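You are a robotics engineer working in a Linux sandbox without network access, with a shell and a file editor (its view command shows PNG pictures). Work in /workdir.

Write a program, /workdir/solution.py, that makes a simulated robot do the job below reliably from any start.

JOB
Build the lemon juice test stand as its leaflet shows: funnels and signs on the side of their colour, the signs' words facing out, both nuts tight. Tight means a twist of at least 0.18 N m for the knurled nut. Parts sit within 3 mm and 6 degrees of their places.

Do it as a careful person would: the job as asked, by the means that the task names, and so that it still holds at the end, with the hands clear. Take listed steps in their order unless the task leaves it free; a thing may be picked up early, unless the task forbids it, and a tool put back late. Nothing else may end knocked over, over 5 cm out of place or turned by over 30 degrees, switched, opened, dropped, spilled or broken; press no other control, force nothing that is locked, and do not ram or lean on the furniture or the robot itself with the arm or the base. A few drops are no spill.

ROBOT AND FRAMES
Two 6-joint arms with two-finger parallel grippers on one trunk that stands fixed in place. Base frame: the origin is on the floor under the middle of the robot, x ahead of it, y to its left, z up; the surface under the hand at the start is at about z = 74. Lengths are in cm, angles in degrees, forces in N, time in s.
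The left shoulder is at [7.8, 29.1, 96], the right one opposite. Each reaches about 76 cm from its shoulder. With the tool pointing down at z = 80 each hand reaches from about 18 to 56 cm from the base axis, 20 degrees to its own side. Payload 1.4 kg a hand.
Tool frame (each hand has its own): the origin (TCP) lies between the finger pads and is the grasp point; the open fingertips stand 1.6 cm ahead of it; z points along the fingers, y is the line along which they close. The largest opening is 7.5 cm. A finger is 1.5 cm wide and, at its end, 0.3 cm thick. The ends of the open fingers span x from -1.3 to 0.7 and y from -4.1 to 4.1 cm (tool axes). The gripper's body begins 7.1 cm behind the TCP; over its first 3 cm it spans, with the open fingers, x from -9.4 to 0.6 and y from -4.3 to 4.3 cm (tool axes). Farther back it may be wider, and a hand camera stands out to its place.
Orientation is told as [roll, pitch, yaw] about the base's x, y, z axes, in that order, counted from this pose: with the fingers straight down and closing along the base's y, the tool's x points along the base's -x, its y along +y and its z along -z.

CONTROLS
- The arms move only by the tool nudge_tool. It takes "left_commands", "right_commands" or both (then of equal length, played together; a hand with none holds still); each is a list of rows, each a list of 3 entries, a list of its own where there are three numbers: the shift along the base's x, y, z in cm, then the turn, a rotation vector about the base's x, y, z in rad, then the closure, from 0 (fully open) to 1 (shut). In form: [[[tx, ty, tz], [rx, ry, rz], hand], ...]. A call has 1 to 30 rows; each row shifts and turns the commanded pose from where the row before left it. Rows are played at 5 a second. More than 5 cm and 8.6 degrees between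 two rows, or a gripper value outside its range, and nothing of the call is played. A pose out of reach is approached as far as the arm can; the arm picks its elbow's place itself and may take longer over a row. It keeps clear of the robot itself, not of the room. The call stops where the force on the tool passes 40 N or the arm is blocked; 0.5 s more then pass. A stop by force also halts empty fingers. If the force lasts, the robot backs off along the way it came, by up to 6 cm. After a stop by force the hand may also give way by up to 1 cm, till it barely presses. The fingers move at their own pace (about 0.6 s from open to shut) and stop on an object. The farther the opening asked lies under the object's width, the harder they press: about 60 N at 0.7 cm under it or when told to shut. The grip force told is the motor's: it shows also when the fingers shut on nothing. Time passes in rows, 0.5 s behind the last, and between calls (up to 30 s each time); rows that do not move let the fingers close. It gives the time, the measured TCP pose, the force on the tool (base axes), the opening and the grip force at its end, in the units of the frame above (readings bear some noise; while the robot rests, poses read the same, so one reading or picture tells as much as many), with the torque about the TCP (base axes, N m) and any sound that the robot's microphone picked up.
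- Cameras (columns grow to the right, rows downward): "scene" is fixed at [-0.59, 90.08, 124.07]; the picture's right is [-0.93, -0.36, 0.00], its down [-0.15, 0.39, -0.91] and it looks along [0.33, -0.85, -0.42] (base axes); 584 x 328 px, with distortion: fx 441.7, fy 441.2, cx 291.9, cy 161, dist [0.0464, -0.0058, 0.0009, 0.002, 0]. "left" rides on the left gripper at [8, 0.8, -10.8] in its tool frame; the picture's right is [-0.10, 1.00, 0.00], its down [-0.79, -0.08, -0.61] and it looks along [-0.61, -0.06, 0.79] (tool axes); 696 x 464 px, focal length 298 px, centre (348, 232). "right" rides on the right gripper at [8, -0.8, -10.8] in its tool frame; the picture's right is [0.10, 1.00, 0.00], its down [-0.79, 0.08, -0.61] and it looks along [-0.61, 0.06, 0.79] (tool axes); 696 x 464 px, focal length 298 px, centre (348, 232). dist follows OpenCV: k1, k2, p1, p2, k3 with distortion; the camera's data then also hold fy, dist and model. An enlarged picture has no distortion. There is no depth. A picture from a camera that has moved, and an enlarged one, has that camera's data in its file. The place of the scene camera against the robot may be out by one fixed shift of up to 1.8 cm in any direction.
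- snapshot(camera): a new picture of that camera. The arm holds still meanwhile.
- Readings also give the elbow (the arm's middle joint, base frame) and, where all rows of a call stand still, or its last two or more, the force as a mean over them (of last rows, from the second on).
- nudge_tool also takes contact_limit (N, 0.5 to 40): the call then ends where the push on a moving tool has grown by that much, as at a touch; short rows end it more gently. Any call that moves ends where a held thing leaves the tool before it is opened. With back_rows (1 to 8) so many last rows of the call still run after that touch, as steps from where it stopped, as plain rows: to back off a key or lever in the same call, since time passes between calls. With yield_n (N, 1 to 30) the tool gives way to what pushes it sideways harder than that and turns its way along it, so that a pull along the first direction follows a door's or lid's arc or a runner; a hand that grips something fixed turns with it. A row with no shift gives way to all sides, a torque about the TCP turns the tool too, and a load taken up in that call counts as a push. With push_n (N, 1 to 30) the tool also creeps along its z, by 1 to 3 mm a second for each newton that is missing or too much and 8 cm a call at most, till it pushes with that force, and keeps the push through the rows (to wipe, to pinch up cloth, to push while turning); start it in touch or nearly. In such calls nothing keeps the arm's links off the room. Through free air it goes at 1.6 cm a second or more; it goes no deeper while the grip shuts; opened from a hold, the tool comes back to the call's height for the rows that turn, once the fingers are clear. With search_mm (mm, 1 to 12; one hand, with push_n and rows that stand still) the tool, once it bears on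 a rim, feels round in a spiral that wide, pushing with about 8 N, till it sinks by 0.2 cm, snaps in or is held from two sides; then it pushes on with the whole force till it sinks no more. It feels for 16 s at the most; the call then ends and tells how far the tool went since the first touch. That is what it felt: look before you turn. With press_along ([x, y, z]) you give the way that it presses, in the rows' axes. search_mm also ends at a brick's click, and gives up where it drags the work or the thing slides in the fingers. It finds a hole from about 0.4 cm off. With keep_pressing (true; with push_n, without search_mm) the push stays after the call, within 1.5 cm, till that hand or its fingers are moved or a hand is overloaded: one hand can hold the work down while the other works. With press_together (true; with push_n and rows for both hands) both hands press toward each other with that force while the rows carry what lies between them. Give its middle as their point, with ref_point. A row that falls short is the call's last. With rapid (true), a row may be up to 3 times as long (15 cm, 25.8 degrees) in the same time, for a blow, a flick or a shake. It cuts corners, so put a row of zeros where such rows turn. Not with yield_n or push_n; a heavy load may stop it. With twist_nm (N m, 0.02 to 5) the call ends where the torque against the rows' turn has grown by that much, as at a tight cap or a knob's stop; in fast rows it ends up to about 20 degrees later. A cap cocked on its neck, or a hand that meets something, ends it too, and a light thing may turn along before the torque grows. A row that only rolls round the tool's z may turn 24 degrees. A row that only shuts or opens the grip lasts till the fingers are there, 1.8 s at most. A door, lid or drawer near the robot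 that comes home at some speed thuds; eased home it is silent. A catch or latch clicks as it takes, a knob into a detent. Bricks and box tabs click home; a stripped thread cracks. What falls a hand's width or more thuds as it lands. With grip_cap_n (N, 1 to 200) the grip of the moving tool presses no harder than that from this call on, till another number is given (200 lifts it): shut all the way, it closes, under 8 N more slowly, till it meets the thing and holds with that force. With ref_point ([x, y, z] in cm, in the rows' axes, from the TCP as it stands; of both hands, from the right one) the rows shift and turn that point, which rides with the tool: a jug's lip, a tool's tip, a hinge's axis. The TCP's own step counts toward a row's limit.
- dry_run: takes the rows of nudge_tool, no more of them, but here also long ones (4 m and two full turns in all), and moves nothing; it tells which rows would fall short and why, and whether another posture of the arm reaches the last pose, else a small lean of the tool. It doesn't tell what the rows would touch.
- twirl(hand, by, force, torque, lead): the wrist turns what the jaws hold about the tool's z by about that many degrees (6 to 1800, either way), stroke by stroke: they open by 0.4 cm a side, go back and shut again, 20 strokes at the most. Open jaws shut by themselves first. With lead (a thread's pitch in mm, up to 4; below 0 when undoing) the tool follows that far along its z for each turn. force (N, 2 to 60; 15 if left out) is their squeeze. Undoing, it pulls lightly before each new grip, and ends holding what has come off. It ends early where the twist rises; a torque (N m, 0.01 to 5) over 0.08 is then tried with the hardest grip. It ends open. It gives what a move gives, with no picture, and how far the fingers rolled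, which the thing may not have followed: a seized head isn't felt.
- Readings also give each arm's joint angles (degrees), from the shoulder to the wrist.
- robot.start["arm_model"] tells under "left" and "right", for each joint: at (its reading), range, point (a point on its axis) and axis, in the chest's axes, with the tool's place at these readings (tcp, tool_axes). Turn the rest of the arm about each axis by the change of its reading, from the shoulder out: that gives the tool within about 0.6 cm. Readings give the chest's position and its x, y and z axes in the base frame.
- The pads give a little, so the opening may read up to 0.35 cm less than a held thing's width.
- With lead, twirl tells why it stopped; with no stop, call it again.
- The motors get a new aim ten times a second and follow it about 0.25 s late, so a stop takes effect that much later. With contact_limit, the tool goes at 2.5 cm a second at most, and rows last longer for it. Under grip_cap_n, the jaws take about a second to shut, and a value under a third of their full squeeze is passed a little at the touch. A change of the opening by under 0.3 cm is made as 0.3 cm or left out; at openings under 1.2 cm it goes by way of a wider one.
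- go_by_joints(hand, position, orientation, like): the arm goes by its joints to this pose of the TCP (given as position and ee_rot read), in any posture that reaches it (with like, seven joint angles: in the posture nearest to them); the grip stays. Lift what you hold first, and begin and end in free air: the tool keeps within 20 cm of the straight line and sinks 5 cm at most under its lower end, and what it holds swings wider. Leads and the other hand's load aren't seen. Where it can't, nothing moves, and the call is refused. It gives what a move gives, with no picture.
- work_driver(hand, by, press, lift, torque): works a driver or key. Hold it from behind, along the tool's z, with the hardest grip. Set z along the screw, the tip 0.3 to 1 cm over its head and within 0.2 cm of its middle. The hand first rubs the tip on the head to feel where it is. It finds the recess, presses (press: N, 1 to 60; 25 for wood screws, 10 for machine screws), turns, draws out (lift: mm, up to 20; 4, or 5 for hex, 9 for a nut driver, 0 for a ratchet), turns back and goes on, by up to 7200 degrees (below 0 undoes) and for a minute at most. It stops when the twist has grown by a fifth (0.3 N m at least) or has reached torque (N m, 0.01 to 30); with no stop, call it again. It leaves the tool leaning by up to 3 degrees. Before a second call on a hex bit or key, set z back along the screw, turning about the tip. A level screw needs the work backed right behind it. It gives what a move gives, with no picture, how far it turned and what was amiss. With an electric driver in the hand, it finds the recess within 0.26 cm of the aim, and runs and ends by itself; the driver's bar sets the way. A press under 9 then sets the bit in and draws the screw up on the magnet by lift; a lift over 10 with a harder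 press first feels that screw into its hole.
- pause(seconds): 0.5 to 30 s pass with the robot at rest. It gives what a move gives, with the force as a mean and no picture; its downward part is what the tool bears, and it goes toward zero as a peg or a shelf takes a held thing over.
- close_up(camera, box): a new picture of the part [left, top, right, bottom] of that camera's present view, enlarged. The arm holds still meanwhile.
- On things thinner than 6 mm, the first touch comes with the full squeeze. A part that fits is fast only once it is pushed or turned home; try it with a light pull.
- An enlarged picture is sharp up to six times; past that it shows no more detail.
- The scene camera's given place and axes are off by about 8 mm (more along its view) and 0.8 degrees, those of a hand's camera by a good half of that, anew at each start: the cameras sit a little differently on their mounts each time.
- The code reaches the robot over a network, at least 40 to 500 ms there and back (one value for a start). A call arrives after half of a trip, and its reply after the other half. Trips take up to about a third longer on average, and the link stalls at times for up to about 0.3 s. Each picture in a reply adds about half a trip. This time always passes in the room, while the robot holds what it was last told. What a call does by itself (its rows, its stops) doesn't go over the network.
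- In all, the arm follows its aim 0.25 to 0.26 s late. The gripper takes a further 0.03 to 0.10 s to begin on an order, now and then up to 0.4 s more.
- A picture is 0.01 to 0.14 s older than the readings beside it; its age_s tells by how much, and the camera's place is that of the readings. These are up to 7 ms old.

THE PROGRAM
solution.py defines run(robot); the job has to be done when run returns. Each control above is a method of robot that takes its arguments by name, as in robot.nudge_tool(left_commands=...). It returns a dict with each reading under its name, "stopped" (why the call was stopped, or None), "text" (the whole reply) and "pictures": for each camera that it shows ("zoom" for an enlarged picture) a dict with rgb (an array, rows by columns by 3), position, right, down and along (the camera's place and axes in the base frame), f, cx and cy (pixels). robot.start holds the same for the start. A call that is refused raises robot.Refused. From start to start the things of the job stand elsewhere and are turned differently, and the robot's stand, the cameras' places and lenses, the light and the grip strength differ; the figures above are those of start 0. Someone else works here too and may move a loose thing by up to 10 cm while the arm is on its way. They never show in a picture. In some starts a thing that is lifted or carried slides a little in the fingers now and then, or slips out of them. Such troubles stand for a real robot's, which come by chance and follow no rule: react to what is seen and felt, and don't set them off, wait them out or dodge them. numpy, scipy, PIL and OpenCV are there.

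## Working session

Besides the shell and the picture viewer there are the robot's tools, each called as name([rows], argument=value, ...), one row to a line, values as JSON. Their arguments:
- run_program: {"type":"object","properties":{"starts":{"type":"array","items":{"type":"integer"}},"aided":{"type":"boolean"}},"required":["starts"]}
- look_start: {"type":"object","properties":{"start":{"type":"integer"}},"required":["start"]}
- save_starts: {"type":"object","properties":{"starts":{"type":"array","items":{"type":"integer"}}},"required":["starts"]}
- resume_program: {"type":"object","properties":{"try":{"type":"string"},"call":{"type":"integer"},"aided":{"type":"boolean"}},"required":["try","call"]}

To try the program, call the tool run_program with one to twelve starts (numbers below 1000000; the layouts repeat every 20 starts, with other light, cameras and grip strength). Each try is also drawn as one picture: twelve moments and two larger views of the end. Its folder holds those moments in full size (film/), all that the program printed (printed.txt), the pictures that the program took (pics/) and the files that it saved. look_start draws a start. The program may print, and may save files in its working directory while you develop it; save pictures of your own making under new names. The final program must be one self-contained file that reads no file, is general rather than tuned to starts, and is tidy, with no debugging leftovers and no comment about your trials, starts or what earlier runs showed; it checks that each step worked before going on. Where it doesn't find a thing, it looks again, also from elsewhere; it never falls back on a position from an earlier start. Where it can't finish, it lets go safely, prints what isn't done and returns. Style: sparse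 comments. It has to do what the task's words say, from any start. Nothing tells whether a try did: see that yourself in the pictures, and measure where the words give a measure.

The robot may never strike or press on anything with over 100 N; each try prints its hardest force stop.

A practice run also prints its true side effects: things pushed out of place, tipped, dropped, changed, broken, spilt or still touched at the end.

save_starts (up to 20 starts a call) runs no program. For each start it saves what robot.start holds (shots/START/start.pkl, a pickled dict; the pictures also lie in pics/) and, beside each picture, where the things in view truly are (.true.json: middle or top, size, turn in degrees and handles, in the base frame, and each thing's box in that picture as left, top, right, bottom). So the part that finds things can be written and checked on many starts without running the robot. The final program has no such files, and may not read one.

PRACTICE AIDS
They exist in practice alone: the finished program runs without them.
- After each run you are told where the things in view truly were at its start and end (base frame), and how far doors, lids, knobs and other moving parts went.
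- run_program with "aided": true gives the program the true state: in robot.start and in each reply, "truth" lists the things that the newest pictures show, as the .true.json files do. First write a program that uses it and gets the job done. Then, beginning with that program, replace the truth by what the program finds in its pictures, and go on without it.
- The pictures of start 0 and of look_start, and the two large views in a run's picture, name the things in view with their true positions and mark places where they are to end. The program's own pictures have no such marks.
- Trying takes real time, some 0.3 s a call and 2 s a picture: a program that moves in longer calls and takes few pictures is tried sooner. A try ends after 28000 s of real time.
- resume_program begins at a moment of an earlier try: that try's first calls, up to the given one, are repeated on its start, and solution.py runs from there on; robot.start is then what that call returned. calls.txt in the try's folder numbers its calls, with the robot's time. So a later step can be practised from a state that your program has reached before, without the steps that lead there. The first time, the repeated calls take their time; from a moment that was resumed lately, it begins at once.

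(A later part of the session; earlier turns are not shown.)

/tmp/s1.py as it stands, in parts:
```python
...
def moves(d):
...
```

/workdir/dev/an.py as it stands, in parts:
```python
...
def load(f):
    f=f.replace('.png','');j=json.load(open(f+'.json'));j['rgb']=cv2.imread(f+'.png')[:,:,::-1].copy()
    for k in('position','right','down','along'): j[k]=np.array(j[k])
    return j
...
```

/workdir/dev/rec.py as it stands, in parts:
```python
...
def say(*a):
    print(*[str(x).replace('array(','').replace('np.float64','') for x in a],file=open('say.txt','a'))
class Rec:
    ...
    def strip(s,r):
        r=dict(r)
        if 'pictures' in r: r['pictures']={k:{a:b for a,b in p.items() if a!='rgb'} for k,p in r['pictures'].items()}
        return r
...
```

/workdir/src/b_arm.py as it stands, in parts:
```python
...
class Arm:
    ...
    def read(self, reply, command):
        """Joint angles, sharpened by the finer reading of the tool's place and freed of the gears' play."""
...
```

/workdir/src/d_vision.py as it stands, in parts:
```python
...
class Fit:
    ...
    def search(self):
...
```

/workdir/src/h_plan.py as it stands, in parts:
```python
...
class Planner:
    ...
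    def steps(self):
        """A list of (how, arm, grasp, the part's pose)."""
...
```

```bash
cd /workdir && cat > /tmp/s4.py <<'E'
exec(open('/tmp/s1.py').read().split("if __name__")[0])
M=moves('runs/041_start45');L=pickle.load(open('runs/041_start45/log.pkl','rb'))
for i,nm,e,C,q0,q in M:
    if len(C)==9 or 88<i<116: print(i,e,len(C)-1,C[-1],C[-1]-q,L[i][2]['left_contact_force'],round(L[i][2]['time_s']-L[i-1][2]['time_s'],1))
E
python3 /tmp/s4.py
```

```text
3 0 8 [ 8. 49. 43. 55.  4.  4.] [0.58 1.5  0.53 1.36 1.24 0.64] [0.8, -0.3, 2.1] 2.2
4 0 8 [ 2. 41. 33. 45. -4. -4.] [-0.5  -3.45  2.12 -2.68 -1.28 -0.64] [0.8, 1.0, -1.6] 2.4
5 0 8 [ 8. 49. 43. 55.  4.  4.] [0.58 1.51 0.65 1.5  1.31 1.07] [-0.4, -1.1, 0.9] 2.3
6 0 8 [ 2. 41. 33. 45. -4. -4.] [-0.7  -2.64  0.65 -2.11 -1.71 -0.94] [1.3, 0.3, -1.3] 2.2
8 0 8 [ 8. 49. 43. 55.  4.  4.] [0.37 2.16 0.06 1.75 1.18 0.61] [-0.5, -0.8, 1.5] 2.3
9 0 8 [ 2. 41. 33. 45. -4. -4.] [-0.31 -2.45  0.11 -1.68 -1.18 -0.95] [3.1, 0.4, -0.5] 2.3
10 0 8 [ 8. 49. 43. 55.  4.  4.] [0.19 1.28 0.96 1.06 0.74 0.56] [-1.2, -1.0, 1.1] 2.4
11 0 8 [ 2. 41. 33. 45. -4. -4.] [-0.75 -3.45  1.64 -2.72 -1.62 -0.82] [0.6, 0.4, -1.7] 2.3
14 1 8 [ 8. 49. 43. 55.  4.  4.] [ 0.46  2.59 -0.82  2.33  1.29  0.74] [-0.7, -0.7, 2.0] 2.3
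15 1 8 [ 2. 41. 33. 45. -4. -4.] [-0.67 -1.53 -2.61 -0.41 -1.37 -1.07] [0.4, 0.6, -1.5] 2.2
16 1 8 [ 8. 49. 43. 55.  4.  4.] [0.67 1.5  1.25 0.81 1.58 1.16] [0.1, -0.1, -0.1] 2.3
17 1 8 [ 2. 41. 33. 45. -4. -4.] [-0.59 -3.21  1.33 -2.72 -1.46 -0.94] [1.4, 0.7, -0.7] 2.2
39 1 8 [ 8. 49. 43. 55.  4.  4.] [ 0.55  2.28 -0.17  1.93  1.03  0.74] [-1.9, -0.6, 0.4] 2.2
40 1 8 [ 2. 41. 33. 45. -4. -4.] [-0.36 -2.49  1.2  -2.12 -1.32 -0.84] [4.1, 0.7, 0.6] 2.3
41 1 8 [ 8. 49. 43. 55.  4.  4.] [0.85 0.98 1.06 0.95 1.39 1.05] [-2.0, -1.8, 0.5] 2.2
42 1 8 [ 2. 41. 33. 45. -4. -4.] [-0.57 -2.51 -0.18 -1.77 -1.47 -0.83] [1.3, 0.5, -2.3] 2.3
45 2 8 [ 8. 49. 43. 55.  4.  4.] [0.58 2.02 0.54 1.08 1.26 0.74] [-2.5, -0.9, 0.4] 2.3
46 2 8 [ 2. 41. 33. 45. -4. -4.] [-0.47 -2.84  0.65 -2.23 -1.26 -0.83] [1.2, 0.4, -1.7] 2.2
47 2 8 [ 8. 49. 43. 55.  4.  4.] [ 0.59  2.19 -0.23  1.8   1.48  0.94] [-0.6, -0.4, 0.8] 2.3
48 2 8 [ 2. 41. 33. 45. -4. -4.] [-0.68 -1.45 -1.8  -0.55 -1.59 -0.97] [6.7, 1.8, 3.6] 2.3
56 2 8 [ 8. 49. 43. 55.  4.  4.] [0.54 1.41 1.27 1.16 1.2  0.63] [-0.4, -1.0, 1.3] 2.3
57 2 8 [ 2. 41. 33. 45. -4. -4.] [-0.79 -1.74 -1.34 -1.04 -1.56 -0.96] [0.4, 0.2, -0.3] 2.2
58 2 8 [ 8. 49. 43. 55.  4.  4.] [0.77 1.94 0.31 1.45 1.37 0.93] [-0.5, -1.5, 2.3] 2.4
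59 2 8 [ 2. 41. 33. 45. -4. -4.] [-0.61 -2.69  0.77 -2.33 -1.57 -0.93] [1.6, 0.7, -1.5] 2.2
62 3 8 [ 8. 49. 43. 55.  4.  4.] [ 0.71  2.33 -0.53  2.03  1.25  0.76] [0.7, -1.3, 1.3] 2.3
63 3 8 [ 2. 41. 33. 45. -4. -4.] [-0.61 -3.54  2.34 -2.79 -1.46 -0.86] [-1.0, 0.1, -3.1] 2.4
64 3 8 [ 8. 49. 43. 55.  4.  4.] [0.19 1.86 0.64 1.14 1.19 0.67] [-1.2, 0.3, 2.5] 2.3
65 3 8 [ 2. 41. 33. 45. -4. -4.] [-0.44 -0.32 -4.23  0.22 -1.31 -0.96] [1.1, 0.0, -2.1] 2.3
73 3 8 [ 8. 49. 43. 55.  4.  4.] [0.62 1.82 0.85 1.38 1.27 0.73] [-0.9, -0.7, 2.4] 2.3
74 3 8 [ 2. 41. 33. 45. -4. -4.] [-0.55 -0.97 -2.85 -0.72 -1.28 -0.93] [0.6, 0.8, -2.4] 2.2
75 3 8 [ 8. 49. 43. 55.  4.  4.] [0.65 0.37 3.19 0.2  1.48 0.97] [-0.3, -0.8, 1.4] 2.3
76 3 8 [ 2. 41. 33. 45. -4. -4.] [-0.68 -2.8   0.99 -2.53 -1.5  -1.19] [1.0, 1.2, -1.3] 2.2
79 4 8 [ 8. 49. 43. 55.  4.  4.] [ 0.5   2.04 -0.4   1.71  1.25  0.84] [0.4, -0.9, 1.2] 2.3
80 4 8 [ 2. 41. 33. 45. -4. -4.] [-0.51 -3.86  3.09 -3.31 -1.36 -0.85] [1.8, 0.7, -1.5] 2.3
81 4 8 [ 8. 49. 43. 55.  4.  4.] [0.7  0.88 1.91 0.73 1.38 0.65] [-0.5, -0.2, 0.1] 2.3
82 4 8 [ 2. 41. 33. 45. -4. -4.] [-0.66 -4.07  4.16 -3.41 -1.28 -0.76] [2.1, 1.2, -0.5] 2.4
89 4 4 [ 5. 45. 38. 50.  0.  0.] [ 0.23  0.46 -0.09 -0.53 -0.52 -0.87] [-2.7, 0.0, -0.3] 1.5
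90 4 4 [ 5. 45. 38. 50.  0.  0.] [ 0.25  0.43 -0.02 -0.65 -0.52 -0.56] [-1.6, 0.2, 0.2] 1.4
91 4 4 [ 5. 45. 38. 50.  0.  0.] [ 0.31  0.43  0.43 -0.63 -0.52 -0.84] [1.5, -0.5, 1.0] 1.5
92 4 4 [ 5. 45. 38. 50.  0.  0.] [ 0.28  0.22  0.86 -0.83 -0.52 -0.55] [-9.0, -1.3, -4.8] 1.4
93 4 4 [ 5. 45. 38. 50.  0.  0.] [ 0.11  0.34  0.63 -0.67 -0.56 -0.84] [-2.0, -0.3, 0.1] 1.6
94 4 4 [ 5. 45. 38. 50.  0.  0.] [ 0.09  0.23  0.88 -0.83 -0.58 -0.97] [-7.5, -0.5, -4.3] 1.4
95 4 4 [ 5. 45. 38. 50.  0.  0.] [ 0.14  0.26  0.77 -0.74 -0.52 -0.72] [-5.0, -1.0, -2.6] 1.5
96 4 4 [ 5. 45. 38. 50.  0.  0.] [ 0.09  0.22  0.87 -0.83 -0.56 -0.84] [-7.3, -0.8, -3.1] 1.5
97 4 4 [ 5. 45. 38. 50.  0.  0.] [ 0.27  0.43 -0.52 -0.41 -0.51 -0.65] [-0.6, 1.0, 0.2] 1.4
98 4 4 [ 5. 45. 38. 50.  0.  0.] [ 0.28  0.46 -0.59 -0.38 -0.53 -0.77] [3.1, 0.0, 2.2] 1.4
99 4 4 [ 5. 45. 38. 50.  0.  0.] [ 0.24  0.34 -0.32 -0.43 -0.54 -0.53] [-6.5, -0.6, -3.1] 1.5
100 4 4 [ 5. 45. 38. 50.  0.  0.] [ 0.26  0.38 -0.41 -0.34 -0.54 -0.53] [-3.7, 0.3, -1.6] 1.5
101 4 4 [ 5. 45. 38. 50. -0.  0.] [ 0.25  0.33 -0.31 -0.42 -0.52 -0.71] [-6.1, 0.5, -3.8] 1.4
102 4 4 [ 5. 45. 38. 50. -0. -0.] [ 0.26  0.28 -0.2  -0.46 -0.5  -0.52] [-6.3, -0.6, -3.9] 1.5
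103 4 4 [ 5. 45. 38. 50. -0. -0.] [ 0.22  0.31 -0.02 -0.55 -0.54 -0.53] [-5.1, -1.0, -2.5] 1.4
104 4 4 [ 5. 45. 38. 50. -0. -0.] [ 0.05  0.33 -0.1  -0.53 -0.53 -0.76] [-2.9, -0.5, 0.5] 1.5
105 4 4 [ 5. 45. 38. 50. -0. -0.] [ 0.07  0.27  0.01 -0.56 -0.52 -0.54] [-4.3, 0.6, -1.8] 1.4
106 4 4 [ 5. 45. 38. 50. -0. -0.] [ 0.04  0.35 -0.09 -0.53 -0.52 -0.85] [-0.7, -0.2, 0.4] 1.5
107 4 4 [ 5. 45. 38. 50. -0. -0.] [ 0.05  0.38 -0.39 -0.3  -0.56 -0.85] [0.8, 0.5, 0.7] 1.4
108 4 20 [ 5. 45. 38. 50. -0. -0.] [ 0.06  0.36 -0.39 -0.29 -0.53 -0.76] [0.2, 0.0, 0.4] 4.7
109 4 8 [ 8. 49. 43. 55.  4.  4.] [0.56 1.4  1.27 1.05 1.2  0.64] [-0.5, -1.3, 1.4] 2.3
110 4 8 [ 2. 41. 33. 45. -4. -4.] [-0.55 -1.38 -2.64 -0.51 -1.47 -0.76] [2.0, 0.3, -0.6] 2.3
111 4 8 [ 8. 49. 43. 55.  4.  4.] [0.59 1.27 1.28 1.08 1.41 0.88] [-0.8, 0.0, 0.5] 2.3
112 4 8 [ 2. 41. 33. 45. -4. -4.] [-0.6  -2.51 -0.74 -1.07 -1.46 -0.87] [1.7, 0.9, -1.6] 2.3
113 4 20 [ 5. 10. 70. 60. -0.  0.] [ 0.78 -1.51  0.77  1.69  1.27  0.96] [5.8, -0.8, 3.9] 4.7
115 5 20 [ 5. 45. 38. 50. -0. -0.] [ 0.67  0.64  0.84 -2.44  1.08  0.64] [-5.9, -0.2, -1.6] 4.7
116 5 8 [ 8. 49. 43. 55.  4.  4.] [0.57 1.49 1.16 1.25 1.26 0.94] [-2.0, -1.0, 1.6] 2.2
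117 5 8 [ 2. 41. 33. 45. -4. -4.] [-0.51 -0.54 -3.48 -0.3  -1.25 -0.96] [2.2, 1.1, -0.7] 2.3
118 5 8 [ 8. 49. 43. 55.  4.  4.] [ 0.56  1.95 -0.37  1.85  1.46  0.96] [-4.7, -0.8, -0.6] 2.2
119 5 8 [ 2. 41. 33. 45. -4. -4.] [-0.47 -2.17 -0.62 -1.7  -1.26 -0.83] [0.4, 0.9, -2.0] 2.3
123 6 8 [ 8. 49. 43. 55.  4.  4.] [0.65 1.73 0.9  1.11 1.19 0.73] [-0.4, -0.1, 1.1] 2.3
124 6 8 [ 2. 41. 33. 45. -4. -4.] [-0.61 -3.96  3.33 -3.91 -1.46 -0.95] [1.1, 0.2, -2.4] 2.3
125 6 8 [ 8. 49. 43. 55.  4.  4.] [0.39 1.6  0.77 1.1  1.09 0.75] [-2.5, -0.5, 0.1] 2.3
126 6 8 [ 2. 41. 33. 45. -4. -4.] [-0.6  -2.6  -0.2  -1.5  -1.37 -0.76] [3.5, 1.4, -0.2] 2.5
```

```bash
cd /workdir && cat dev/stat.py; cat > /tmp/s5.py <<'E'
import glob,re,pickle,sys,os,numpy as np
rows=[]
for d in sorted(glob.glob('runs/040_*')+glob.glob('runs/039_*')):
    if not os.path.exists(d+'/log.pkl'): continue
    L=pickle.load(open(d+'/log.pkl','rb'));T=open(d+'/say.txt').read().split('\n');cur=None;steps=[]
    for l in T:
        m=re.match(r"([\d.]+) (\d+) (.*?) \[\('(\w+)', '(\w+)', (-?\d+)",l)
        if m: cur=dict(call=int(m[2]),name=m[3],how=m[4],arm=m[5],tilt=int(m[6]),lines=[]);steps.append(cur)
        elif cur: cur['lines'].append(l)
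    for s in steps:
        P=[l for l in s['lines'] if l.strip().startswith('probe')]
        if s['how']=='seat' and P:
            for l in L[s['call']:]:
                if l[0]=='nudge_tool' and len(l[1].get(s['arm']+'_commands',[]))==3: e=l[2][s['arm']+'_joint angles'][3];break
            v=np.array(re.search(r'\[(.*)\]',P[0])[1].split(),float)
            rows.append((e,len(P),s['name'].split()[-1],np.hypot(*v[:2]),d[-2:],s['call']))
for lo,hi in((0,42),(42,46),(46,50),(50,55),(55,60),(60,70),(70,200)):
    R=[r for r in rows if lo<=r[0]<hi];print(lo,hi,len(R),'err',np.median([r[3] for r in R]).round(2),[(r[2],r[1],r[4],r[5]) for r in R if r[1]>1])
E
python3 /tmp/s5.py
```

```text
import sys,re,glob
for d in sum([sorted(glob.glob(f'/workdir/runs/{int(a):03d}_start*')) for a in sys.argv[1:]],[]):
    out=[];kind=None;n=[];dep=0
    for l in open(d+'/say.txt'):
        m=re.match(r'[\d.]+ (\d+) (?:red |blue )?(\w+) \[\(\'(\w+)\', \'(\w)\w+\', (\d+)',l)
        if m:
            if n and (len(n)>1): out.append(f'{kind}@{call}{arm}:'+','.join(n))
            call,kind,arm=m[1],m[2],m[4].upper()+m[5];n=[]
        if l.startswith('    probe'): dep=float(l.split()[1])
        if l.startswith('    seen'):
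            v=[float(x) for x in re.findall(r'-?\d+\.\d*',l)];n.append(f'{v[2]-dep:+.2f}' if v[2]>.3 else 'in')
    print(d.split('/')[-1],' '.join(out))
0 42 7 err 0.09 [('post', 2, '31', 299), ('sign', 9, '44', 59), ('funnel', 4, '55', 799)]
42 46 15 err 0.09 [('bridge', 3, '44', 563)]
46 50 18 err 0.09 [('sign', 2, '52', 97)]
50 55 24 err 0.08 [('post', 9, '20', 466), ('nut', 9, '43', 383), ('nut', 8, '47', 417)]
55 60 28 err 0.1 [('post', 9, '20', 752), ('nut', 3, '31', 428), ('post', 9, '48', 304), ('nut', 3, '55', 352)]
60 70 48 err 0.07 [('post', 9, '20', 318), ('post', 9, '20', 608), ('sign', 2, '43', 101), ('funnel', 2, '44', 979), ('post', 2, '52', 325)]
70 200 41 err 0.07 [('sign', 7, '20', 59), ('sign', 4, '20', 173), ('sign', 2, '22', 58), ('bridge', 9, '33', 354), ('post', 4, '47', 262)]
```

```bash
cd /workdir && wc -l src/*.py && cat mk.py && cat src/a_geom.py src/b_arm.py
```

```text
  144 src/a_geom.py
  308 src/b_arm.py
  204 src/c_shapes.py
  182 src/d_vision.py
  137 src/e_room.py
  104 src/f_calib.py
  183 src/g_find.py
  241 src/h_plan.py
   79 src/i_survey.py
  366 src/j_hands.py
  142 src/k_job.py
 2090 total
"""python3 mk.py [final] [stop=NAME] [from=RUN:CALL[:START]] [extra.py]"""
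import sys,glob,base64,zlib,re
src=''.join(open(f).read() for f in sorted(glob.glob('src/*.py')))
if 'final' in sys.argv:
    src=''.join(l for l in src.splitlines(True) if not l.rstrip().endswith('#dev')).rstrip()+'\n'
else:
    src+='\n'+open('dev/rec.py').read()
    for a in sys.argv[1:]:
        if a.startswith('stop='): src+=f'STOP_AT={a[5:]!r}\n'
        elif a.startswith('from='):
            r,c,*s=a[5:].split(':');f=glob.glob(f'runs/{int(r):03d}_start{s[0] if s else "*"}/ck_{int(c):04d}_*.pkl')[0];print(f)
            src+=f'STATE=({int(c)},{base64.b64encode(zlib.compress(open(f,"rb").read()))!r})\n'
        else: src+=open(a).read()
compile(src,'solution.py','exec');open('solution.py','w').write(src)
"""Builds the lemon juice test stand with two soft arms and their hand cameras.

Lengths are in cm and angles in degrees; poses are 4x4 matrices in the base frame.
"""
import contextlib
import itertools

import cv2
import numpy as np
from scipy import ndimage
from scipy.linalg import eigh
from scipy.optimize import least_squares
from scipy.spatial import ConvexHull
from scipy.spatial.transform import Rotation

TABLE = 74.0
X, Y, Z = 0, 1, 2


class Trouble(Exception):
    """A step did not work out."""


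class NoWay(Trouble):
    """A move can't be made; the arm has not stirred."""


class Dropped(Trouble):
    """The part has left the fingers."""


# ---------------------------------------------------------------- geometry

def turn(axis, angle):
    a = np.radians(np.asarray(angle, float))
    T = np.tile(np.eye(4), a.shape + (1, 1))
    i, j = (axis + 1) % 3, (axis + 2) % 3
    T[..., i, i] = T[..., j, j] = np.cos(a)
    T[..., j, i], T[..., i, j] = np.sin(a), -np.sin(a)
    return T


def shift(x=0.0, y=0.0, z=0.0):
    p = np.stack(np.broadcast_arrays(x, y, z), -1)
    T = np.tile(np.eye(4), p.shape[:-1] + (1, 1))
    T[..., :3, 3] = p
    return T


def standing(x, y, z=TABLE, yaw=0.0):
    return shift(x, y, z) @ turn(Z, yaw)


def inv(T):
    return np.linalg.inv(T)


def apply(T, points):
    return np.asarray(points, float) @ np.swapaxes(T[..., :3, :3], -1, -2) + (
        T[:3, 3] if T.ndim == 2 else T[..., None, :3, 3])


def moved(T, step):
    """T shifted by step[:3] and turned about its own origin by step[3:], in base axes."""
    step = np.asarray(step, float)
    out = np.tile(T, step.shape[:-1] + (1, 1))
    out[..., :3, :3] = Rotation.from_rotvec(np.radians(step[..., 3:])).as_matrix() @ T[:3, :3]
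    out[..., :3, 3] += step[..., :3]
    return out


def step_to(A, B):
    way = B[..., :3, 3] - A[..., :3, 3]
    spin = Rotation.from_matrix((B[..., :3, :3] @ np.swapaxes(A[..., :3, :3], -1, -2)).reshape(-1, 3, 3))
    return np.concatenate([way, np.degrees(spin.as_rotvec()).reshape(way.shape)], -1)


def norm(v):
    return np.linalg.norm(v, axis=-1)


def wrap(angle, period=360.0):
    return (angle + period / 2) % period - period / 2


def yaw_of(T):
    return np.degrees(np.arctan2(T[..., 1, 0], T[..., 0, 0]))


def lean_of(T):
    return np.degrees(np.arccos(np.clip(T[..., 2, 2], -1, 1)))


def upright(T):
    return standing(*T[:3, 3], yaw_of(T))


def pointing(heading, tilt):
    """Tool pointing down, its tip swung forward by tilt along the heading."""
    return turn(Z, heading) @ turn(Y, 180 - np.asarray(tilt, float))


def ring(r, z, n=16, x=0.0, y=0.0):
    a = np.linspace(0, 2 * np.pi, n, endpoint=False)
    return np.stack([x + r * np.cos(a), y + r * np.sin(a), np.full(n, float(z))], 1)


class Solid:
    """A convex body, for hiding things from a camera and for keeping clear of."""

    def __init__(self, corners):
        self.corners = np.asarray(corners, float)
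        hull = ConvexHull(self.corners)
        self.planes = np.unique(hull.equations.round(4), axis=0)
        self.middle = self.corners.mean(0)
        self.radius = norm(self.corners - self.middle).max()

    def distance(self, points):
        return (points @ self.planes[:, :3].T + self.planes[:, 3]).max(-1)

    def hides(self, eye, points, slack):
        at_eye = self.planes[:, :3] @ eye + self.planes[:, 3] - slack
        rate = (points - eye) @ self.planes[:, :3].T
        t = -at_eye / np.where(np.abs(rate) < 1e-9, 1e-9, rate)
        enter = np.where(rate < 0, t, 0).max(-1)
        leave = np.where(rate >= 0, t, 1).min(-1)
        return enter < np.minimum(leave, 1)

    def skin(self, spacing):
        low, high = self.corners.min(0), self.corners.max(0)
        axes = [np.linspace(a, b, int((b - a) / spacing) + 2) for a, b in zip(low, high)]
        grid = np.stack(np.meshgrid(*axes), -1).reshape(-1, 3)
        d = self.distance(grid)
        return np.concatenate([grid[(d < 1e-3) & (d > -0.6 * spacing)], self.corners])


def block(xs, ys, zs):
    return Solid(list(itertools.product(xs, ys, zs)))


def drum(*profile):
    return Solid(np.concatenate([ring(r, z) for r, z in profile]))


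# ---------------------------------------------------------------- the arms

JOINT_LOW = np.array([-140, -85, 5, -87, -87, -117.0])
JOINT_HIGH = np.array([140, 115, 172, 87, 87, 117.0])
UPPER_ARM, FOREARM, FOREARM_BEND = 26.4, np.hypot(6, 24.5), np.degrees(np.arctan2(6, 24.5))
# With the elbow straighter than this, the joints' friction reads as a large force.
STRETCHED = 33
WRIST_TO_TCP = shift(4.4, 0, 16.63)
FULL_OPENING = 7.5
FRICTION = np.array([0.65, 0.5, 1.06, 1.15, 1.25, 1.0])
SWING_PLAY, GEAR_GIVE = 0.18, 0.06
STIFFNESS = np.array([80, 80, 80, 10, 10, 10.0])
PULSE_START, PULSE_SLOPE = 1.35, 1.8


def chain(side, q):
    """Frames of the elbow, the pitch joint, the wrist and the tool."""
    q = np.moveaxis(np.asarray(q, float), -1, 0)
    elbow = shift(6, 30 * side, 96) @ turn(Z, q[0]) @ shift(2) @ turn(Y, q[1]) @ shift(z=UPPER_ARM)
    pitch = elbow @ turn(Y, q[2]) @ shift(-6, 0, 24.5)
    wrist = pitch @ turn(Y, q[3]) @ shift(z=7.4) @ turn(X, q[4])
    return elbow, pitch, wrist, wrist @ turn(Z, q[5]) @ WRIST_TO_TCP


def forward(side, q):
    return chain(side, q)[-1]


def inverse(side, T):
    """Joint angles for a tool pose; NaN where it is out of reach."""
    w = (T @ inv(WRIST_TO_TCP))[..., :3, 3] - [6, 30 * side, 96]
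    swing = np.degrees(np.arctan2(w[..., 1], w[..., 0]))
    M = turn(Z, -swing) @ T
    pitch = np.degrees(np.arctan2(M[..., 0, 2], M[..., 2, 2])) % 360
    lean = np.degrees(np.arcsin(np.clip(-M[..., 1, 2], -1, 1)))
    roll = yaw_of(turn(X, -lean) @ turn(Y, -pitch) @ M)
    x = np.hypot(w[..., 0], w[..., 1]) - 2 - 7.4 * np.sin(np.radians(pitch))
    z = w[..., 2] - 7.4 * np.cos(np.radians(pitch))
    c = (x * x + z * z - UPPER_ARM ** 2 - FOREARM ** 2) / (2 * UPPER_ARM * FOREARM)
    e = np.arccos(np.where(np.abs(c) <= 1, c, np.nan))
    shoulder = np.degrees(np.arctan2(x, z) - np.arctan2(FOREARM * np.sin(e), UPPER_ARM + FOREARM * np.cos(e)))
    elbow = np.degrees(e) + FOREARM_BEND
    return np.stack([swing, shoulder, elbow, pitch - shoulder - elbow, lean, roll], -1)


def jacobian(side, q, point=np.eye(4)):
    return step_to(forward(side, q) @ point, forward(side, q + 0.01 * np.eye(6)) @ point).T / 0.01


def leeway(q):
    """Degrees left to the nearest joint limit, or to the stretched elbow."""
    room = np.minimum(q - JOINT_LOW, JOINT_HIGH - q).min(-1)
    return np.nan_to_num(np.minimum(room, (q[..., 2] - STRETCHED) / 2), nan=-99.0)


def loading(q):
    """Friction and sag of each joint as angles; both grow with the weight that it bears."""
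    a = np.radians(np.cumsum(q[1:4]))
    wrist = (0.089 + 0.067 * np.cos(np.radians(q[4]))) * np.sin(a[2])
    elbow = wrist + 0.55 * np.sin(a[1] - 0.24)
    shoulder = elbow + 0.9 * np.sin(a[0])
    return FRICTION + [0, 1.25 * abs(shoulder), 0, 4 * abs(wrist), 0, 0], np.array([0, -0.35 * shoulder, -0.3 * elbow, 0, 0, 0])


def nominal_mount(side):
    """The hand camera's pose in its tool frame."""
    T = shift(8.0, 0.77 * side, -10.77)
    axes = [[-0.0972 * side, 0.9953, -0.001], [-0.7866, -0.077 * side, -0.6126], [-0.6098, -0.0596 * side, 0.7903]]
    T[:3, :3] = Rotation.from_matrix(np.transpose(axes)).as_matrix()
    return T


def paces(count, ramp=5):
    """Steps, as shares of the top speed, that ease in and out."""
    k = np.arange(count) + 0.5
    return np.minimum(1, np.minimum(k, count - k) / ramp)


class Arm:
    """One arm: its readings, its calibration and moves that allow for the joints' friction."""

    def __init__(self, robot, name):
        self.robot, self.name = robot, name
        self.side = 1 if name == "left" else -1
        self.mount = nominal_mount(self.side)
        self.errors = np.zeros(15)
        self.gain, self.bias = np.ones(6), np.zeros(6)
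        self.threshold = np.full((2, 6), PULSE_START)
        self.load = self.grasp = self.mate = None
        self.read(robot.start, None)
        self.opening = FULL_OPENING

    def pose_read(self):
        T = shift(*self.reading[0])
        T[:3, :3] = Rotation.from_euler("xyz", self.reading[1], degrees=True).as_matrix()
        return T @ turn(Y, 180)

    def read(self, reply, command):
        """Joint angles, sharpened by the finer reading of the tool's place and freed of the gears' play."""
        j, s = reply[self.name + "_joint angles"], -self.side
        q = np.array([s * j[0], j[1], j[3], j[4], s * (j[5] - 90), s * j[6]])
        self.reading = reply[self.name + "_position"], reply[self.name + "_ee_rot"]
        weight = 1 / np.array([0.012] * 3 + [0.04] * 3)
        A = np.vstack([jacobian(self.side, q) * weight[:, None], np.eye(6) / 0.035])
        b = np.r_[step_to(forward(self.side, q), self.pose_read()) * weight, np.zeros(6)]
        q = q + np.linalg.lstsq(A, b, rcond=None)[0]
        self.command = q if command is None else command
        strain = self.command - q - loading(q)[1]
        self.q = q - np.r_[np.clip(2 * strain[0], -SWING_PLAY, SWING_PLAY), GEAR_GIVE * strain[1:]]
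        self.width = reply[self.name + "_grip_width"]

    def tool_at(self, q, errors=None):
        """errors: six joint offsets, the shift of the arm's foot, six for the camera's mount."""
        errors = self.errors if errors is None else errors
        return shift(*errors[6:9]) @ forward(self.side, q + errors[:6])

    def camera_mount(self, errors=None):
        return moved(self.mount, (self.errors if errors is None else errors)[9:])

    def joints(self, T):
        return inverse(self.side, shift(*-self.errors[6:9]) @ T) - self.errors[:6]

    @property
    def friction(self):
        return self.gain * loading(self.q)[0]

    @property
    def sag(self):
        return self.bias + loading(self.q)[1]

    @property
    def rest(self):
        """A command that strains nothing but keeps the swing joint's play taken up."""
        return self.q + self.sag + np.eye(6)[0] * np.copysign(0.65 * self.friction[0], self.command[0] - self.q[0])

    @property
    def tool(self):
        return self.tool_at(self.q)

    def rows(self, commands):
        commands = np.vstack([self.command, commands])
        commands[1:] = np.clip(commands[1:], JOINT_LOW, JOINT_HIGH)
        commands[1:, 2] = np.maximum(commands[1:, 2], FOREARM_BEND + 2)
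        T = forward(self.side, commands)
        self.command = commands[-1]
        closure = float(np.clip(1 - self.opening / FULL_OPENING, 0, 1))
        return [[d[:3].tolist(), np.radians(d[3:]).tolist(), closure] for d in step_to(T[:-1], T[1:])]

    def send(self, commands, **options):
        return send({self: commands}, **options)

    def with_lead(self, path):
        """Commands that run ahead of each joint by as much as its friction holds it back."""
        commands, last, way = [], self.q.copy(), np.zeros(6)
        lead = self.command - self.q
        way[0] = np.copysign(0.65, lead[0])
        for q in path:
            going = np.abs(q - last) > 0.12
            way = np.where(going, np.sign(q - last), way)
            last = np.where(going, q, last)
            friction, sag = loading(q)
            lead = lead + np.clip(self.bias + sag + way * self.gain * friction - lead, -1.6, 1.6)
            commands.append(q + lead)
        self.way = way
        return np.array(commands)

    def learn(self, travelled):
        clear = np.abs(travelled) > 0.6
        miss = np.clip(self.command - self.q - self.way * self.friction - self.sag, -0.4, 0.4) * clear
        self.bias[1:] = np.clip(self.bias + 0.15 * miss, -0.4, 0.4)[1:]
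        self.gain = np.clip(self.gain + 0.15 * miss * self.way, 0.6, 1.5)

    def timed(self, corners, speed):
        """Rows along a joint path, easing in and out; speed is the top step in cm a row."""
        corners = np.vstack([self.q, corners])
        fine = np.concatenate([np.linspace(a, b, 6)[1:] for a, b in zip(corners[:-1], corners[1:])])
        fine = np.vstack([self.q, fine])
        T = forward(self.side, fine)
        d = step_to(T[:-1], T[1:])
        length = np.maximum.reduce([norm(d[:, :3]), 0.65 * norm(d[:, 3:]), 0.5 * np.abs(np.diff(fine, axis=0)).max(1)])
        s = np.r_[0, np.cumsum(length + 1e-6)]
        calls = int(s[-1] / (25 * speed)) + 1
        count = next(n for n in range(4, 31) if paces(n).sum() * speed * calls >= s[-1])
        t = np.cumsum(np.tile(paces(count), calls))
        t *= s[-1] / t[-1]
        return np.stack([np.interp(t, s, fine[:, j]) for j in range(6)], 1)

    def follow(self, corners, speed=3.2, free=True, **options):
        start = self.q
        for _ in range(2):
            path = self.timed(corners, speed)
            before = path[max(0, len(path) - 5)] if len(path) > 5 else self.q.copy()
            reply = self.send(self.with_lead(path), **options)
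            # Taking up the joints' friction at the start can pass for a blocked arm.
            if "blocked" not in (reply["stopped"] or "") or np.abs(self.q - start).max() > 3:
                break
        if free and not reply["stopped"]:
            self.learn(path[-1] - before)
        return reply

    def straight(self, A, B):
        d = step_to(A, B)
        n = int(max(norm(d[:3]), 0.3 * norm(d[3:])) / 1.0) + 1
        return self.joints(moved(A, np.linspace(0, 1, n + 1)[1:, None] * d))

    def line(self, T, speed=1.2, **options):
        path = self.straight(self.tool, T)
        if not np.isfinite(path).all():
            raise NoWay("a pose is out of reach")
        return self.follow(path, speed, **options)

    def pulse(self, step):
        """Jerks each joint of the wrist just hard enough to slip by its small step."""
        way, before = np.sign(step), self.q.copy()
        rest = np.where(way, self.rest + step / 2, self.command)
        which = (way > 0).astype(int), np.arange(6)
        self.send([rest, rest + way * self.threshold[which] * self.friction + PULSE_SLOPE * step, rest])
        made = way * (self.q - before)
        short = np.clip(PULSE_SLOPE * (np.abs(step) - made), -0.5, 0.5) + 0.1 * (made < 0.02)
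        self.threshold[which] = np.clip(self.threshold[which] + 0.45 * short * np.abs(way), 0.6, 2.4)

    def steps_to(self, goal, point, tolerance, radius):
        """Steps of the shoulder and the wrist that bring a point riding with the tool to the goal."""
        weight = 1 / np.array([tolerance, tolerance, 0.01, 2.0, 2.0, min(3.0, np.degrees(tolerance / radius))])
        J = jacobian(self.side, self.q, point) * weight[:, None]
        miss = step_to(self.tool @ point, goal) * weight
        options = []
        for wrist in itertools.product((0, 1), repeat=3):
            A = J * (0, 1, 0, *wrist)
            step = np.linalg.solve(A.T @ A + 0.01 * np.eye(6), A.T @ miss)
            options.append((norm(miss - A @ step) ** 2 + 1.0 * sum(wrist), step))
        return min(options, key=lambda option: option[0])[1]

    def trim(self, goal, point, tolerance=0.035, tries=7, radius=3.0):
        """Sets the wrist so that the shoulder alone would bring the point to the goal."""
        self.relax()
        self.threshold += 0.2 * (PULSE_START - self.threshold)
        for _ in range(tries):
            step = self.steps_to(goal, point, tolerance, radius) * [0, 0, 0, 1, 1, 1]
            if not step.any():
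                break
            self.pulse(np.clip(step, -0.9, 0.9))
        say('     trim', _, step_to(self.tool @ point, goal)) #dev

    def sink(self, depth, point):
        """Lowers by the shoulder alone; with the other joints at rest, friction can't bend the path."""
        angle = -depth / jacobian(self.side, self.q, point)[2, 1]
        lead = self.q[1] + self.sag[1] + np.sign(angle) * self.friction[1]
        commands = np.tile(self.command, (5, 1))
        commands[:, 1] = lead + angle * np.linspace(0, 1, 5)
        return self.send(commands)

    def bracing(self, force, point, q=None):
        """How far the joints must be commanded past their place for a point of the tool to exert a force."""
        J = jacobian(self.side, self.q if q is None else q, point)
        return np.degrees(np.degrees(J[:3]).T @ force / 100 / STIFFNESS)

    def wiggle(self, force, point, rows=8, strength=1.3):
        """Presses down while the wrist shakes off its friction."""
        push = self.bracing(np.array([0, 0, -force]), point)
        push[1:3] += np.sign(push[1:3]) * self.friction[1:3]
        k = np.arange(rows)[:, None]
        shake = np.hstack([np.zeros((rows, 3)), np.cos(k * np.pi / 2 + np.array([0, 1, 0.5]) * np.pi / 2)])
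        fade = np.minimum(1, (rows - 1 - k) / 2)
        return self.send(self.rest + push * np.minimum(1, (k + 1) / 3) + strength * fade * shake * self.friction)

    def relax(self):
        return self.send([self.rest])

    def reset(self):
        """Commands the pose that the tool has, after the robot has changed the command by itself."""
        place, turned_to = self.reading
        command = inverse(self.side, self.pose_read())
        try:
            self.read(self.robot.go_by_joints(hand=self.name, position=place, orientation=turned_to), command)
        except self.robot.Refused:
            self.command = command

    def grip(self, opening, force=None):
        self.opening = opening
        return self.send([self.command], **({} if force is None else {"grip_cap_n": force}))


def send(commands, **options):
    """Plays joint commands on one arm or both; a stop leaves each arm commanded where it stands."""
    arms, count = list(commands), max(len(c) for c in commands.values())
    paths = np.array([np.vstack([arm.command, c, np.tile(c[-1], (count - len(c), 1))]) for arm, c in commands.items()])
    tools = forward(1, paths)
    steps = step_to(tools[:, :-1], tools[:, 1:])
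    pieces = np.maximum(norm(steps[..., :3]) / 4.7, norm(steps[..., 3:]) / 8.2).max(0).astype(int) + 1
    paths = np.concatenate([np.linspace(paths[:, i], paths[:, i + 1], n + 1, axis=1)[:, 1:] for i, n in enumerate(pieces)], 1)
    for start in range(0, paths.shape[1], 30):
        rows = {arm.name + "_commands": arm.rows(path[start:start + 30]) for arm, path in zip(arms, paths)}
        reply = arms[0].robot.nudge_tool(**rows, **options)
        for arm in (arms[0], arms[0].mate):
            arm.read(reply, None if reply["stopped"] else arm.command)
        short = "out of reach" in reply["text"]
        if short or reply["stopped"]:
            say('   RESET', [t for t in reply['text'].split('\n') if 'out of reach' in t]) #dev
            for arm in (arms[0], arms[0].mate) if reply["stopped"] else arms:
                arm.reset()
        for arm in (arms[0], arms[0].mate):
            if arm.load and ("left the tool" in (reply["stopped"] or "") or arm.width < 0.3 * arm.grasp.width):
                raise Dropped(f"the {arm.load[0].name} has slipped out")
        if short or reply["stopped"]:
            break
    return reply
```

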